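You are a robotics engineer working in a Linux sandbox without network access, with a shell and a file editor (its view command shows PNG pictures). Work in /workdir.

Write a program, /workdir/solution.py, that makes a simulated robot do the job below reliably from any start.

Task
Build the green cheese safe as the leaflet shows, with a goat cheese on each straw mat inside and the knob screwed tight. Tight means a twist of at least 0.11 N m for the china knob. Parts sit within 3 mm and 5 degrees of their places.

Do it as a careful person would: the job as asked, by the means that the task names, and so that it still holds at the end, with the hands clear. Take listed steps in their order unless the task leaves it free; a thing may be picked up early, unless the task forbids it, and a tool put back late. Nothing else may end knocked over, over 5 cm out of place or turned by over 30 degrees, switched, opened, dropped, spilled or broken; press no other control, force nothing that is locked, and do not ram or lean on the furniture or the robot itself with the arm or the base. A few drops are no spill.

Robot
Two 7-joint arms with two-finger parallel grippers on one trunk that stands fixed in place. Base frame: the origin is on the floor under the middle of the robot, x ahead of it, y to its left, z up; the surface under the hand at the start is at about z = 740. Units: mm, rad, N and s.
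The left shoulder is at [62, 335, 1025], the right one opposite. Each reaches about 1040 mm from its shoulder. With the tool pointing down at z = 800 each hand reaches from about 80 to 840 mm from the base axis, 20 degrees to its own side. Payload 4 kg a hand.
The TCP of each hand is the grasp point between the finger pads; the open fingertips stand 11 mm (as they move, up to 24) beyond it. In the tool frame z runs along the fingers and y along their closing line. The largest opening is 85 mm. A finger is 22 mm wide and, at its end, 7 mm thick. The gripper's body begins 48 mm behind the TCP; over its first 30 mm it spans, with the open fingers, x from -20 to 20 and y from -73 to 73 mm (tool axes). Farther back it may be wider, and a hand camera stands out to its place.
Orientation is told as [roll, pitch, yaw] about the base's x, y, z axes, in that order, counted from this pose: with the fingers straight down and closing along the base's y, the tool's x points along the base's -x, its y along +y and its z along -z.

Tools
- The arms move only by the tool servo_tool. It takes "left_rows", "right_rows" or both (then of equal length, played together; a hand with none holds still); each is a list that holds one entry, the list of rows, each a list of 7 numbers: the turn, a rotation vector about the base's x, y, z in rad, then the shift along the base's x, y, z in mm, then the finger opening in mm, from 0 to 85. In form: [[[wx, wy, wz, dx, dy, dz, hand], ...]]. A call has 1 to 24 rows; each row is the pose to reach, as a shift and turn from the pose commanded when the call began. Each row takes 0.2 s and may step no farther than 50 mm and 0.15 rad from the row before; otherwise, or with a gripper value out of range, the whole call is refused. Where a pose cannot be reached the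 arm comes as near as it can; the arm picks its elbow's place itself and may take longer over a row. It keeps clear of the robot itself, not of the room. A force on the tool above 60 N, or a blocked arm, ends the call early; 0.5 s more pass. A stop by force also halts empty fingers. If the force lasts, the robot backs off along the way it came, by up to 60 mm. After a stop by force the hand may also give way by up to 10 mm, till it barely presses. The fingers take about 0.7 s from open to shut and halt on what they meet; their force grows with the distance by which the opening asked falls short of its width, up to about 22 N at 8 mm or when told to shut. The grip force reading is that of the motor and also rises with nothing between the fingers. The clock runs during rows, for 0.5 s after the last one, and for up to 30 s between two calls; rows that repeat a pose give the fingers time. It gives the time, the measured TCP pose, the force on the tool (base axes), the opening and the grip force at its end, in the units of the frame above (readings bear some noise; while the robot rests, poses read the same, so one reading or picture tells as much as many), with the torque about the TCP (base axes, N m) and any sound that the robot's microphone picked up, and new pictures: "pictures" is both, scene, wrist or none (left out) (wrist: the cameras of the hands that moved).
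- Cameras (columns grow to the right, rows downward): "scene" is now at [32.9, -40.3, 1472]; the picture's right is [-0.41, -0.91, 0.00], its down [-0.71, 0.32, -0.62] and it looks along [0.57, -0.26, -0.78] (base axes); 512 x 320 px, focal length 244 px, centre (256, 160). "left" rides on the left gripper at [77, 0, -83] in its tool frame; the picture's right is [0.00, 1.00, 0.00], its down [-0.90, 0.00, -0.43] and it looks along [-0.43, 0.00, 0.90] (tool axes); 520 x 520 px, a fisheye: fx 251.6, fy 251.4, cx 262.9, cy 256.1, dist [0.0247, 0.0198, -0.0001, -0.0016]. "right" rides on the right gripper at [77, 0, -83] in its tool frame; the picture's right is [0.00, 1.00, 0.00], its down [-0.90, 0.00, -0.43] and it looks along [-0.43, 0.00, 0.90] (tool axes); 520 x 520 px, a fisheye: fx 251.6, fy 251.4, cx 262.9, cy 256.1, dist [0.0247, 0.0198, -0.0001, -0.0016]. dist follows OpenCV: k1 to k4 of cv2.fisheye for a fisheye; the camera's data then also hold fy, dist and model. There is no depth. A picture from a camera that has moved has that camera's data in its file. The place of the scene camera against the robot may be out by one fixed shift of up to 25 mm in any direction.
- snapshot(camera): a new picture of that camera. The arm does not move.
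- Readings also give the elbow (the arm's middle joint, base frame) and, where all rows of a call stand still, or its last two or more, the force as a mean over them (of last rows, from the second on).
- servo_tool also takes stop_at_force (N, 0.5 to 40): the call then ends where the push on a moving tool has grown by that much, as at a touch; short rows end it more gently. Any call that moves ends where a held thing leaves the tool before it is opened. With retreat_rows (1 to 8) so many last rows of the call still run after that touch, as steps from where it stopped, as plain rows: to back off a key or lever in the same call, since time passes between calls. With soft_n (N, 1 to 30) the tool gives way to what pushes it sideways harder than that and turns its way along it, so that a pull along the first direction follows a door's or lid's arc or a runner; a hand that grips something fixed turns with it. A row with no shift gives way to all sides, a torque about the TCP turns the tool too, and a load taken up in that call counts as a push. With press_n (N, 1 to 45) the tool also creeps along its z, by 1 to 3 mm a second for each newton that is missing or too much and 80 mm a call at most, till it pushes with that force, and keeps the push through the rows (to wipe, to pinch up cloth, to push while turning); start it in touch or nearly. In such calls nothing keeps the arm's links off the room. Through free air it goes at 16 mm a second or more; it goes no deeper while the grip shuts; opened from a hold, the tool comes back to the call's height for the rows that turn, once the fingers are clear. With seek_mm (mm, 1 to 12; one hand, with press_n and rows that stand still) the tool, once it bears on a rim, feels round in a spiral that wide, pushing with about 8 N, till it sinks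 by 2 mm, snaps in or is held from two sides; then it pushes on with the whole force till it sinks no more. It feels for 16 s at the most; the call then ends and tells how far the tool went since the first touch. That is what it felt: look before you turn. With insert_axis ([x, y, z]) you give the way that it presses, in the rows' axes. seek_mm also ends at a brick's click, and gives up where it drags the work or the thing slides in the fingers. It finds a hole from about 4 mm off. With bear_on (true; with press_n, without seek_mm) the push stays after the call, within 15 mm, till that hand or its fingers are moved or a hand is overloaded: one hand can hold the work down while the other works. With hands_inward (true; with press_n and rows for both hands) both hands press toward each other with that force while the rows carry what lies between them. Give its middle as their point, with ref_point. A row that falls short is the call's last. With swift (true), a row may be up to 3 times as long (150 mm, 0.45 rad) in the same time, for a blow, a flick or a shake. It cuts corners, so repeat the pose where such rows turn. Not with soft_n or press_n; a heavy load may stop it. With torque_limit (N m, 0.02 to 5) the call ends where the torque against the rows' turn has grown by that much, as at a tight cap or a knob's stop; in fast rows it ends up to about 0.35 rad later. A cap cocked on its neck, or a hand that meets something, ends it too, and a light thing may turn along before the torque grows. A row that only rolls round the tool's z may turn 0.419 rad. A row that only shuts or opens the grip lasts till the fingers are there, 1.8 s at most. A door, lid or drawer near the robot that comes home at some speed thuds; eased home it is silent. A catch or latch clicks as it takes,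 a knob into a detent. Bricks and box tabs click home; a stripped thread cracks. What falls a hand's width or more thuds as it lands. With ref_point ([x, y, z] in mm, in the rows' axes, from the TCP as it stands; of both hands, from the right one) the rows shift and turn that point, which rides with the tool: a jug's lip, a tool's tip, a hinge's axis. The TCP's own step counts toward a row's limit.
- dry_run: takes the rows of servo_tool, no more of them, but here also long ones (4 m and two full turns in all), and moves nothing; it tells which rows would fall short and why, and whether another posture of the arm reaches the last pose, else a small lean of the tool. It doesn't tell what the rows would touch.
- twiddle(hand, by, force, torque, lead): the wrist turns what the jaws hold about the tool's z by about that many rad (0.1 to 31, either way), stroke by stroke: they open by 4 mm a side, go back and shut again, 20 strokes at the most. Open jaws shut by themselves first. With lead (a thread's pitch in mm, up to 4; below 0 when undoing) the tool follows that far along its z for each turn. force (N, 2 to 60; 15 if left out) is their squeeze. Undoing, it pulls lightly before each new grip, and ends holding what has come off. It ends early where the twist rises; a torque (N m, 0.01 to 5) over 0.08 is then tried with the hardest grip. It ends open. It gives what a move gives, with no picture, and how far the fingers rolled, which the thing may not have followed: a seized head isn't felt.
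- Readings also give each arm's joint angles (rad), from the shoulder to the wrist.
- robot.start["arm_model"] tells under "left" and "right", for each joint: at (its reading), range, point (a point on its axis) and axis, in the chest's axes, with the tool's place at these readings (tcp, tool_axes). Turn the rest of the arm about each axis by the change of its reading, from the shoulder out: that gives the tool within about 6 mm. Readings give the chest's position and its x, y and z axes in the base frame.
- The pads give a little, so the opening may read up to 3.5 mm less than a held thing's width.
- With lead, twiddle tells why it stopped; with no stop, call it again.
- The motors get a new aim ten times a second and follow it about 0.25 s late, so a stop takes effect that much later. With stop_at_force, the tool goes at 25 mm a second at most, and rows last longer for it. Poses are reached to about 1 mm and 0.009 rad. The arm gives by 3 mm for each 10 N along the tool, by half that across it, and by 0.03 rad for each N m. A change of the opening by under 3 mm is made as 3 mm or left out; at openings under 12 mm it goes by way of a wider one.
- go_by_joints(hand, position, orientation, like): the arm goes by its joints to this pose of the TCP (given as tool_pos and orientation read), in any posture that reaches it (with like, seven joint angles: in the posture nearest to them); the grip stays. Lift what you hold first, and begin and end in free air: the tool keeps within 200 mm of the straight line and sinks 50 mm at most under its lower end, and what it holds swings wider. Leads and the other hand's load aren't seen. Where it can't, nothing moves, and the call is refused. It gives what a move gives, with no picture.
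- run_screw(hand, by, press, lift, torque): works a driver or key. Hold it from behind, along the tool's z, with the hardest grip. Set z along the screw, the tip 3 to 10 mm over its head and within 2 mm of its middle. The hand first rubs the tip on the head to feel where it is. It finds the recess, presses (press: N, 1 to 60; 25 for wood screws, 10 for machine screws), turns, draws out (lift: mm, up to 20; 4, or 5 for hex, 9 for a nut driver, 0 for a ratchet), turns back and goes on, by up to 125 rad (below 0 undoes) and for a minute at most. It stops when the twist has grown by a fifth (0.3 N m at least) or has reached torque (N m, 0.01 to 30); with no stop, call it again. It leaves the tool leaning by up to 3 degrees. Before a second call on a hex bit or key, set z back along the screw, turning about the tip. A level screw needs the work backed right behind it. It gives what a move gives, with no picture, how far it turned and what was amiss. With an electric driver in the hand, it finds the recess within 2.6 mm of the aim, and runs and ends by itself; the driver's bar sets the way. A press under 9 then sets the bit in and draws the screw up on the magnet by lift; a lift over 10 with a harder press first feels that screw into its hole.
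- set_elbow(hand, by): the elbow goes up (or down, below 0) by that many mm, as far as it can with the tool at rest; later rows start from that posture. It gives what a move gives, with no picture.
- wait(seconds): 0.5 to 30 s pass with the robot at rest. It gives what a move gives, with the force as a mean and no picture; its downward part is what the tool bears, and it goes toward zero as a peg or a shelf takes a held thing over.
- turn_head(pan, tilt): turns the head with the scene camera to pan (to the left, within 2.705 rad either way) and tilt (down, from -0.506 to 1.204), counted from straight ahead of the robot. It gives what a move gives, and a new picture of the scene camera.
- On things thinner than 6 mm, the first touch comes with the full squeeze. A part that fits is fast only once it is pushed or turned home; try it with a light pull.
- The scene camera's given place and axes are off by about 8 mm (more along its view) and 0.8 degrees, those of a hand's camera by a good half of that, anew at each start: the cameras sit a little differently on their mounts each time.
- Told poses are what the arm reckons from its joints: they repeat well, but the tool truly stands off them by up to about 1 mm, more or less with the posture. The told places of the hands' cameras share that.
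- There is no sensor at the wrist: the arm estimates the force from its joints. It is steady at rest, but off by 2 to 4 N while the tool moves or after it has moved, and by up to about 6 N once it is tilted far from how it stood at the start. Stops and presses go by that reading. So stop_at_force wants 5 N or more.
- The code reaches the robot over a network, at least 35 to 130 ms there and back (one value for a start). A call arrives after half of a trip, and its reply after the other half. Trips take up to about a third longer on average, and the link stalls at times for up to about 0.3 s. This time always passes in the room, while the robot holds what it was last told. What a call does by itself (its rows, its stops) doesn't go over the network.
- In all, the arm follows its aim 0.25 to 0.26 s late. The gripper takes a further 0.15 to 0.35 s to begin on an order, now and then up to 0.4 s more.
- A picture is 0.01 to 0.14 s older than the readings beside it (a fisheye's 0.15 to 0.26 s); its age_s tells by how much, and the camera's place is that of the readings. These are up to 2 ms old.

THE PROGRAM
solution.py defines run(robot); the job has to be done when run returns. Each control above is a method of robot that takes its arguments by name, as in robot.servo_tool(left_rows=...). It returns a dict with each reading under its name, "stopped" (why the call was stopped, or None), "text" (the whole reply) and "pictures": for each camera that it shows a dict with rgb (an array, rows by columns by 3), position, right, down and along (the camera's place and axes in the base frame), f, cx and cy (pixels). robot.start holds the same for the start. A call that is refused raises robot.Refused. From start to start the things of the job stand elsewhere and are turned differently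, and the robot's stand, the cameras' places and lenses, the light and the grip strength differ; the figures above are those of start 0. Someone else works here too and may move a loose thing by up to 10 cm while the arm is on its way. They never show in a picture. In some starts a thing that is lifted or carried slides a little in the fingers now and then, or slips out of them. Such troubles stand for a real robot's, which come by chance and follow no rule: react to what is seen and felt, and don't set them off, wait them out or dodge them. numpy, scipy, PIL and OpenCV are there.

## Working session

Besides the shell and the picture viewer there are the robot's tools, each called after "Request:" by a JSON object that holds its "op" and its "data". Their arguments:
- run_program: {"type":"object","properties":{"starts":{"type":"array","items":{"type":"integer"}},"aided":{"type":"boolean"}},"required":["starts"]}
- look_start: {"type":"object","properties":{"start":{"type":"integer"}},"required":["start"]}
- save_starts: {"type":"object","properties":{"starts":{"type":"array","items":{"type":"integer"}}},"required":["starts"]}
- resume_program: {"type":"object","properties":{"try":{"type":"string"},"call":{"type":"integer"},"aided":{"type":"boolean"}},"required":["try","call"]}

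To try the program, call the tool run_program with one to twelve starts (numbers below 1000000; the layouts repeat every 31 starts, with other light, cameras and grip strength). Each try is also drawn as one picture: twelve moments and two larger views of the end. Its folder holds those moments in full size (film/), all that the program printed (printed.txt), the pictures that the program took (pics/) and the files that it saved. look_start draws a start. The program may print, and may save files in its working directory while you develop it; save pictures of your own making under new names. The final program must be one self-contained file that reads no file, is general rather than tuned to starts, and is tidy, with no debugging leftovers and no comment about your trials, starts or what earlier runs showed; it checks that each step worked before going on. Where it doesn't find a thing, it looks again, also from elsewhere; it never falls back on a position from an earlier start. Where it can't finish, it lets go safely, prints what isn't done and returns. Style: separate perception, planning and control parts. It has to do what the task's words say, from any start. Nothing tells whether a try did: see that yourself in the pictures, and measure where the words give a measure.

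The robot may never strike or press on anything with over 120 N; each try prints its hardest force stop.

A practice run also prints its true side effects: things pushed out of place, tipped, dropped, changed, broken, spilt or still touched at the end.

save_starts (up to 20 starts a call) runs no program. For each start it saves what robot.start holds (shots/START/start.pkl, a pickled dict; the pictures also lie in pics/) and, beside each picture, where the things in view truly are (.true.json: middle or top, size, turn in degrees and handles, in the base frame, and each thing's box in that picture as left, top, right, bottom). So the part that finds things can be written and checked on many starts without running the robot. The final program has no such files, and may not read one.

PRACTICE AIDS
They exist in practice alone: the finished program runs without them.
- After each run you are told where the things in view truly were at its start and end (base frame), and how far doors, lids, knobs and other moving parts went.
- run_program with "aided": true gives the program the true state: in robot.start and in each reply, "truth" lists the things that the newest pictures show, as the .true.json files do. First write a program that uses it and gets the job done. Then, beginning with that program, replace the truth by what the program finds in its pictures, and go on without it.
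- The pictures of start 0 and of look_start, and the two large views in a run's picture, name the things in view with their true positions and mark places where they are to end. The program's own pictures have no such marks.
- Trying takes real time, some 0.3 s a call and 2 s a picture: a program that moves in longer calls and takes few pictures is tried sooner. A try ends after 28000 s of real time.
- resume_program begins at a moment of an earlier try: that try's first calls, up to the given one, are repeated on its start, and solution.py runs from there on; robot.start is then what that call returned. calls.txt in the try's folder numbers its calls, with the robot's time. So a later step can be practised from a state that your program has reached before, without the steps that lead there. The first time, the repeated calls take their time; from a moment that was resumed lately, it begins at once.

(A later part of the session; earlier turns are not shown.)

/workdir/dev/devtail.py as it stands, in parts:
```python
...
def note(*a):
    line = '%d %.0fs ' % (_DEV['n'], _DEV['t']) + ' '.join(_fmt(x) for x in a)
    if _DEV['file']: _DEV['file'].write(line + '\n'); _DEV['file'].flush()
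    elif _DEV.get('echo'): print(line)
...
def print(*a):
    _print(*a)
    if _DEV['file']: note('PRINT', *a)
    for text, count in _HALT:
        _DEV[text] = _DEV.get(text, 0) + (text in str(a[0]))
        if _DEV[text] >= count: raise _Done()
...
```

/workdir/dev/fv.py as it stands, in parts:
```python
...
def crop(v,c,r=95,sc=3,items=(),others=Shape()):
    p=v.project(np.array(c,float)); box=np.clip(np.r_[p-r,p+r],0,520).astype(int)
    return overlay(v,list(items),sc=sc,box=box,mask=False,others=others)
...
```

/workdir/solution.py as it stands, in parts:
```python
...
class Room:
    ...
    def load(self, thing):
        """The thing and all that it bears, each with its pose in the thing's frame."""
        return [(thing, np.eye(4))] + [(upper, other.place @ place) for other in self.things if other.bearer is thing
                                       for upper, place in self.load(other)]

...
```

```bash
cd /workdir; grep -c "note(\|DEV" solution.py; diff dev/sol_042.py solution.py | wc -l; cp solution.py dev/sol_044.py; ls runs/044_start236 runs/044_start236/film; ls runs/044_start236/pics | wc -l; for s in 235 236 237 238 239 240 241 242 243 244; do echo "== $s"; cat runs/044_start$s/printed.txt; tail -n 6 runs/044_start$s/calls.txt | cut -c1-220; done
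```

```text
0
8
runs/044_start236:
calls.txt
film
film.png
pics
printed.txt
solution.py

runs/044_start236/film:
00_0s.png
01_32s.png
02_54s.png
03_88s.png
04_119s.png
05_155s.png
06_185s.png
07_232s.png
08_292s.png
09_367s.png
10_482s.png
11_647s.png
216
== 235
The cheese safe is built and its knob is tight.
200 599.3 s servo_tool
201 611.5 s twiddle
202 613.1 s servo_tool
203 614.5 s servo_tool
204 618.1 s servo_tool
205 620.1 s servo_tool
== 236
Hitch: the cheese slipped out of the hand
The cheese safe is built and its knob is tight.
206 626.8 s servo_tool
207 639.0 s twiddle
208 640.4 s servo_tool
209 641.7 s servo_tool
210 645.4 s servo_tool
211 647.2 s servo_tool
== 237
The cheese safe is built and its knob is tight.
231 657.1 s servo_tool
232 679.3 s twiddle
233 680.7 s servo_tool
234 682.0 s servo_tool
235 687.1 s servo_tool
236 689.2 s servo_tool
== 238
The cheese safe is built and its knob is tight.
188 578.6 s servo_tool
189 590.5 s twiddle
190 591.7 s servo_tool
191 593.0 s servo_tool
192 596.4 s servo_tool
193 598.6 s servo_tool
== 239
The cheese safe is built and its knob is tight.
199 610.1 s twiddle
200 611.3 s servo_tool
201 612.6 s servo_tool
202 615.0 s servo_tool
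203 620.0 s servo_tool
204 622.2 s servo_tool
== 240
The cheese safe is built and its knob is tight.
185 579.5 s servo_tool
186 601.2 s twiddle
187 602.2 s servo_tool
188 603.5 s servo_tool
189 608.4 s servo_tool
190 610.3 s servo_tool
== 241
The cheese safe is built and its knob is tight.
189 578.8 s servo_tool
190 591.6 s twiddle
191 593.0 s servo_tool
192 594.3 s servo_tool
193 597.7 s servo_tool
194 599.5 s servo_tool
== 242
Hitch: the cheese is not where it was
Hitch: the knob is not where it was
The cheese safe is built and its knob is tight.
220 645.3 s servo_tool
221 657.9 s twiddle
222 658.9 s servo_tool
223 660.2 s servo_tool
224 663.2 s servo_tool
225 665.5 s servo_tool
== 243
The cheese safe is built and its knob is tight.
199 601.9 s twiddle
200 603.3 s servo_tool
201 604.6 s servo_tool
202 607.3 s servo_tool
203 612.4 s servo_tool
204 614.8 s servo_tool
== 244
Hitch: the knob is not where it was
The cheese safe is built and its knob is tight.
284 772.9 s twiddle
285 773.9 s servo_tool
286 775.2 s servo_tool
287 777.2 s servo_tool
288 782.3 s servo_tool
289 784.9 s servo_tool
```

View /workdir/runs/044_start236/film.png

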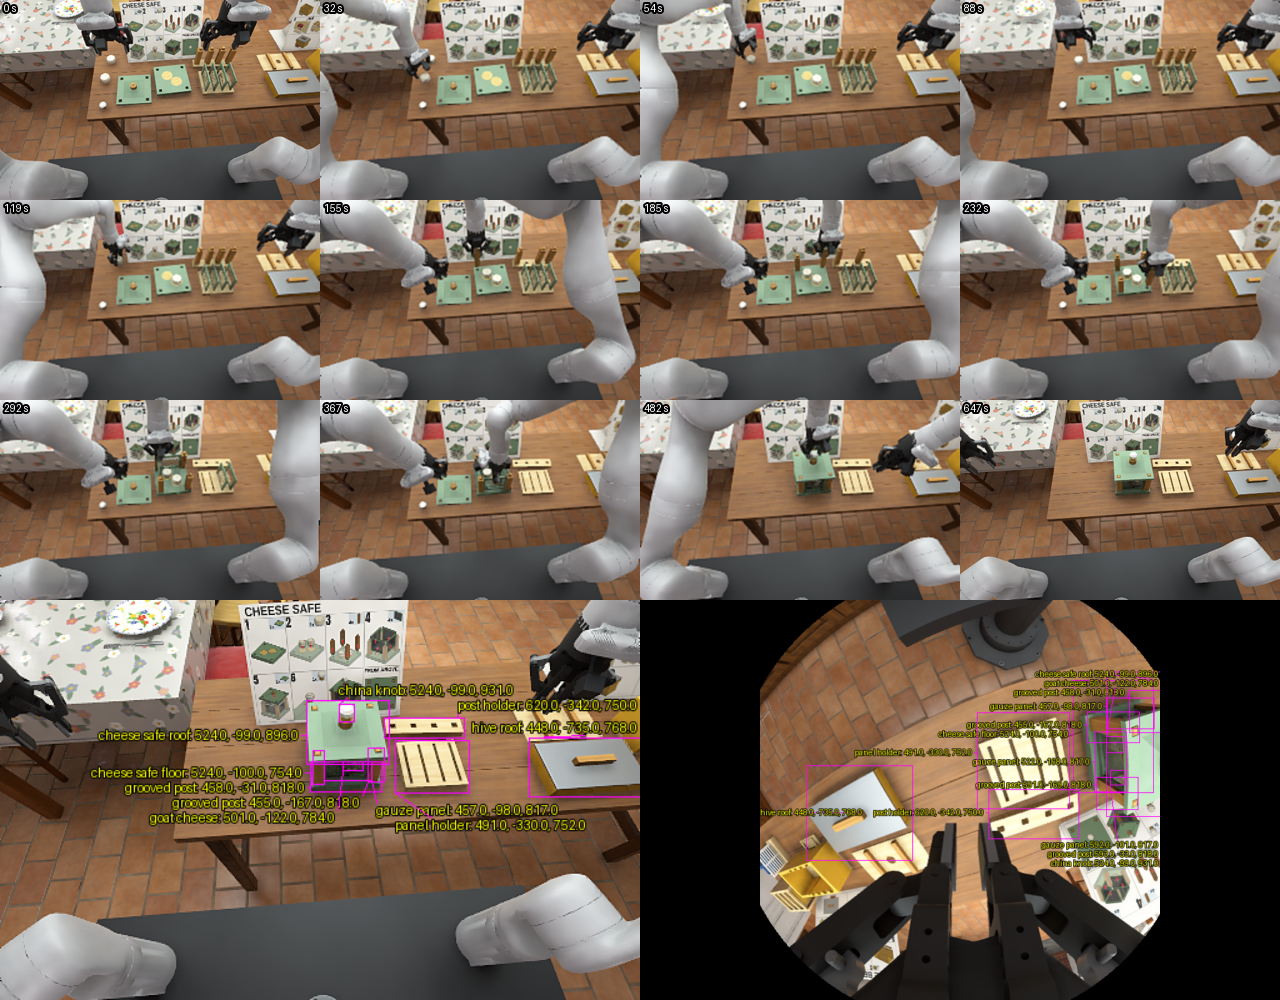

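View /workdir/runs/044_start240/film.png

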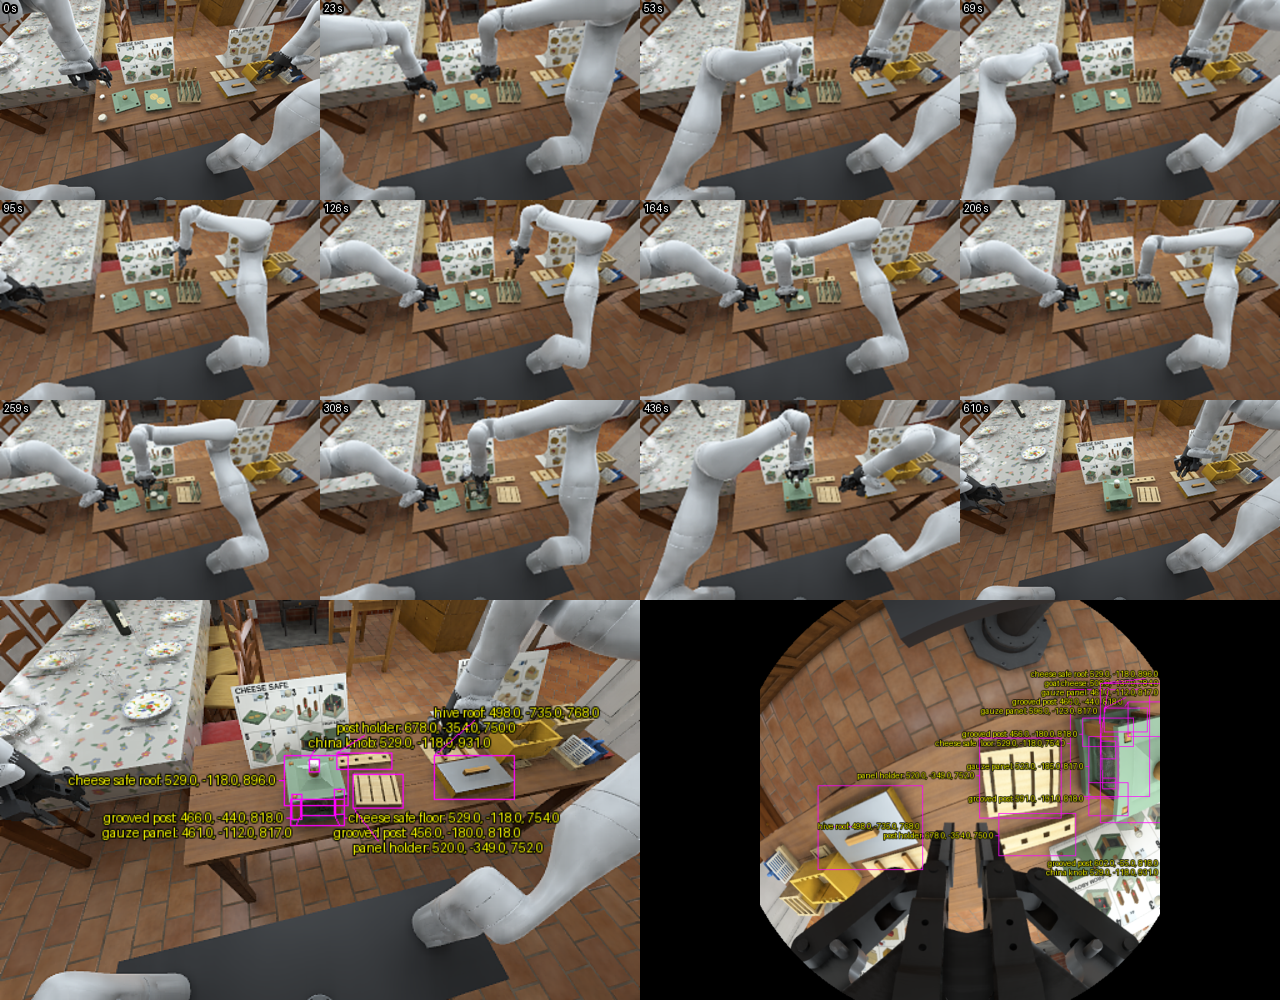

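```bash
cd /workdir; ls runs/044_start236/pics | head -8; cat runs/044_start236/pics/$(ls runs/044_start236/pics | grep json | sed -n 20p); echo; cat > dev/inside_044.py <<'E'
import glob, json, numpy as np
from PIL import Image, ImageDraw
floors={235:(511,-67),236:(524,-100),237:(590,-66),238:(534,-1),239:(607,-59),240:(529,-118),241:(542,-50),242:(528,28),243:(634,-117),244:(540,3)}
sheet=Image.new('RGB',(8*200,10*200))
for r,(s,(x,y)) in enumerate(floors.items()):
    good=[]
    for f in sorted(glob.glob(f'runs/044_start{s}/pics/*.png')):
        if 'scene' in f: continue
        c=json.load(open(f[:-4]+'.json'))
        d=np.array([x,y,830.])-np.array(c['position'])
        v=np.array([d@np.array(c[k]) for k in('right','down','along')])
        th=np.arctan2(np.hypot(v[0],v[1]),v[2])
        if th<0.75 and np.linalg.norm(d)<420 and np.hypot(d[0],d[1])<0.75*abs(d[2]):
            u=np.array([c['cx'],c['cy']])+c['f']*th*v[:2]/max(np.hypot(v[0],v[1]),1e-6)
            good.append((f,u,np.linalg.norm(d)))
    print(s,[g[0].split('/')[-1][:-4] for g in good[-14:]])
    for k,(f,u,dist) in enumerate(good[-14:][::2][:8]):
        h=min(230,int(251*135/dist))
        im=Image.open(f).convert('RGB').crop((int(u[0]-h),int(u[1]-h),int(u[0]+h),int(u[1]+h))).resize((200,200))
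        ImageDraw.Draw(im).text((2,2),f"{s} {f.split('/')[-1][:-4]}",fill=(255,255,0))
        sheet.paste(im,(k*200,r*200))
sheet.save('dev/inside_044.png')
E
python3 dev/inside_044.py; grep -n "twiddle" -B6 -A16 solution.py | sed -n 1,90p
```

```text
000_left.json
000_left.png
000_right.json
000_right.png
000_scene.json
000_scene.png
001_left.json
001_left.png
{"position": [426.9, 320.3, 1087.5], "right": [-0.1501, 0.9887, -0.0024], "down": [0.8928, 0.1365, 0.4292], "along": [0.4247, 0.0623, -0.9032], "f": 251.6, "cx": 262.9, "cy": 256.1, "fy": 251.4, "dist": [0.0247, 0.0198, -0.0001, -0.0016], "model": "fisheye", "age_s": 0.205}
235 ['185_right', '190_right', '194_right', '198_right', '209_left', '213_left', '216_left', '224_left', '227_left', '230_left', '234_left', '238_left', '241_left', '244_left']
236 ['186_right', '194_right', '197_right', '202_right', '213_left', '216_left', '219_left', '227_left', '230_left', '233_left', '237_left', '241_left', '244_left', '247_left']
237 ['218_right', '223_right', '227_right', '231_right', '242_left', '245_left', '248_left', '256_left', '259_left', '262_left', '266_left', '270_left', '273_left', '277_left']
238 ['169_right', '177_right', '180_right', '185_right', '196_left', '199_left', '203_left', '210_left', '214_left', '217_left', '221_left', '225_left', '228_left', '231_left']
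239 ['161_right', '170_right', '173_right', '178_right', '189_right', '192_right', '195_right', '221_right', '224_right', '227_right', '231_right', '235_right', '238_right', '241_right']
240 ['171_right', '175_right', '179_right', '181_right', '192_left', '196_left', '199_left', '207_left', '210_left', '213_left', '217_left', '221_left', '224_left', '228_left']
241 ['176_right', '179_right', '184_right', '186_right', '197_left', '200_left', '204_left', '211_left', '215_left', '218_left', '222_left', '226_left', '229_left', '233_left']
242 ['193_right', '198_right', '209_left', '212_left', '215_left', '232_left', '232_right', '244_left', '247_left', '250_left', '254_left', '258_left', '261_left', '264_left']
243 ['167_right', '171_right', '175_right', '177_right', '189_right', '192_right', '195_right', '221_right', '224_right', '227_right', '231_right', '235_right', '238_right', '241_right']
244 ['264_right', '268_right', '279_left', '282_left', '286_left', '302_left', '302_right', '313_right', '316_right', '319_right', '323_right', '327_right', '330_right', '333_right']
2149-        """Turns the knob down on its stud till it sits on the roof and holds the torque; tells whether it does."""
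2150-        knob, roof, hold = self.room.knob, self.room.roof, HOLDS["knob"]
2151-        pose, hand.thing = knob.pose, None
2152-        knob.put(pose, roof)
2153-        rises = 0
2154-        for _ in range(10):
2155:            reply = self.rig.take(self.rig.robot.twiddle(hand=hand.name, by=12.5, force=20, lead=KNOB_PITCH,
2156-                                                         torque=KNOB_TORQUE))
2157-            rose, hand.aim = "twist" in (reply["stopped"] or ""), hold.opening
2158-            rises = rises + 1 if rose and (not rises or reply["fingers rolled"] < 0.5) else int(rose)
2159-            view, = self.rig.look([hand])
2160-            knob.place = flat(0, 0, knob.place[2, 3] - (0 if rose else 2 * KNOB_PITCH))
2161-            self.room.settle(knob, view, self.look_at(roof, view), (0.5, 0.5, 3, 0, 0, 0))
2162-            if rises >= 2:
2163-                break
2164-            grip = raised(roof.pose, max(BOSS_TOP, knob.place[2, 3]) + hold.height)
2165-            self.rig.straight(hand, tool_pose(*grip[:3, 3], hand.arm.heading(hand.pose)[0]))
2166-        self.rig.straight(hand, raised(hand.pose, hold.rise), 20)
2167-        return rises >= 2 and knob.place[2, 3] < BOSS_TOP + 3
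2168-
2169-
2170-# =====================================================================================
2171-# The job
```

View /workdir/dev/inside_044.png

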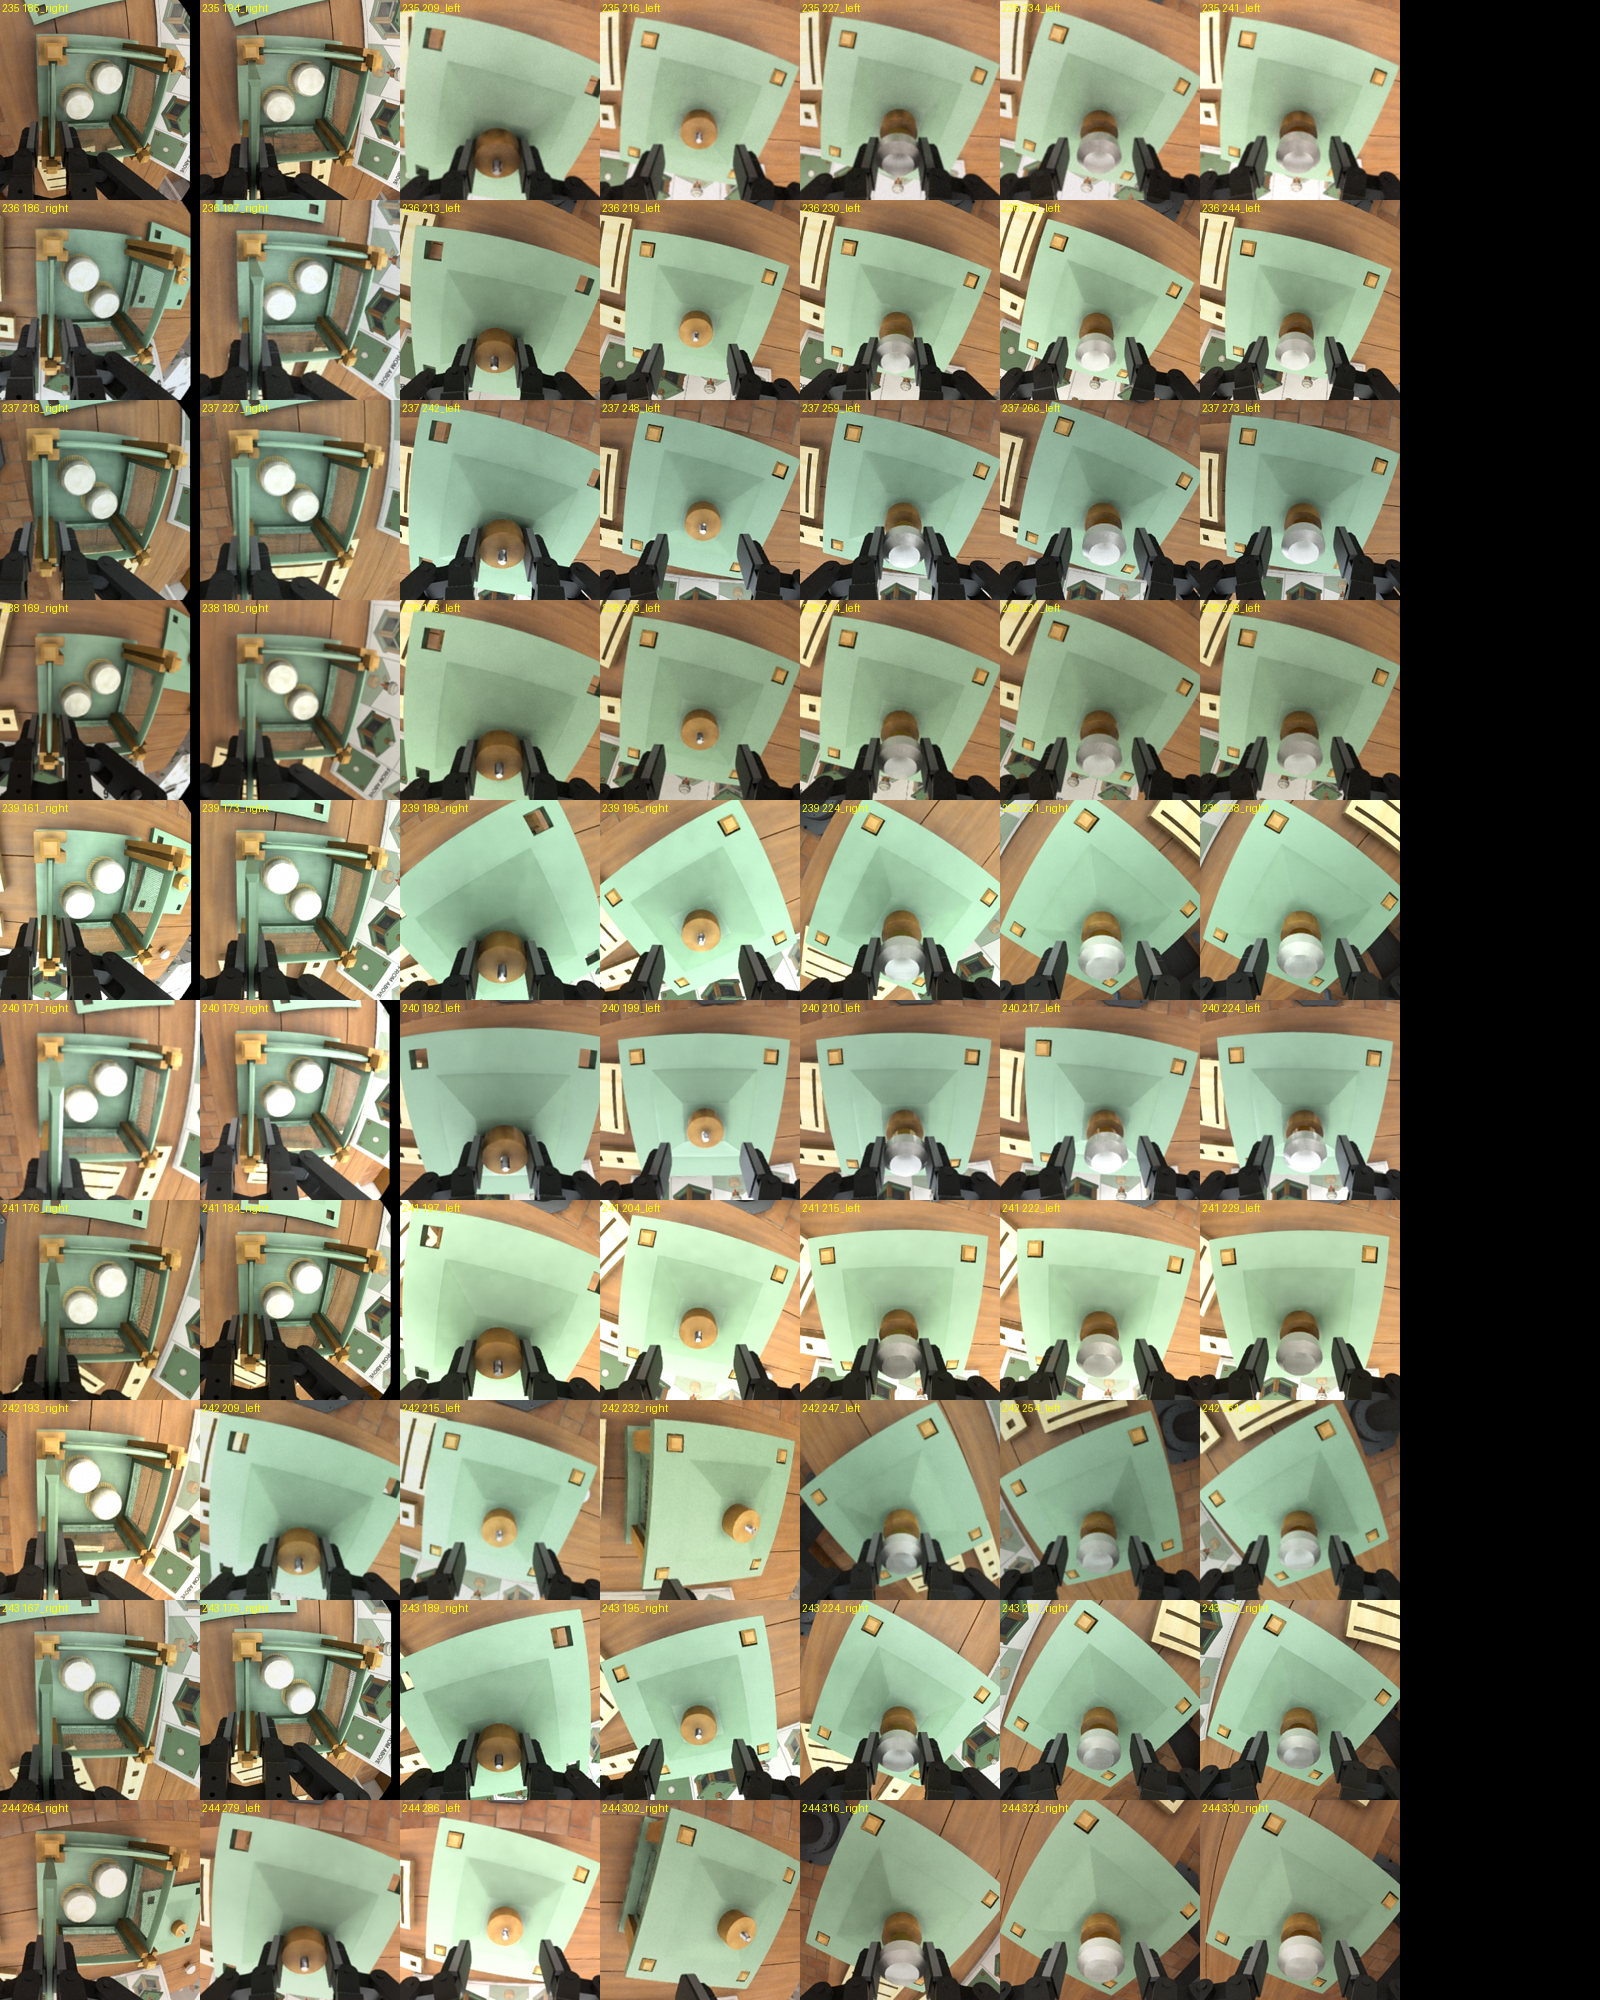

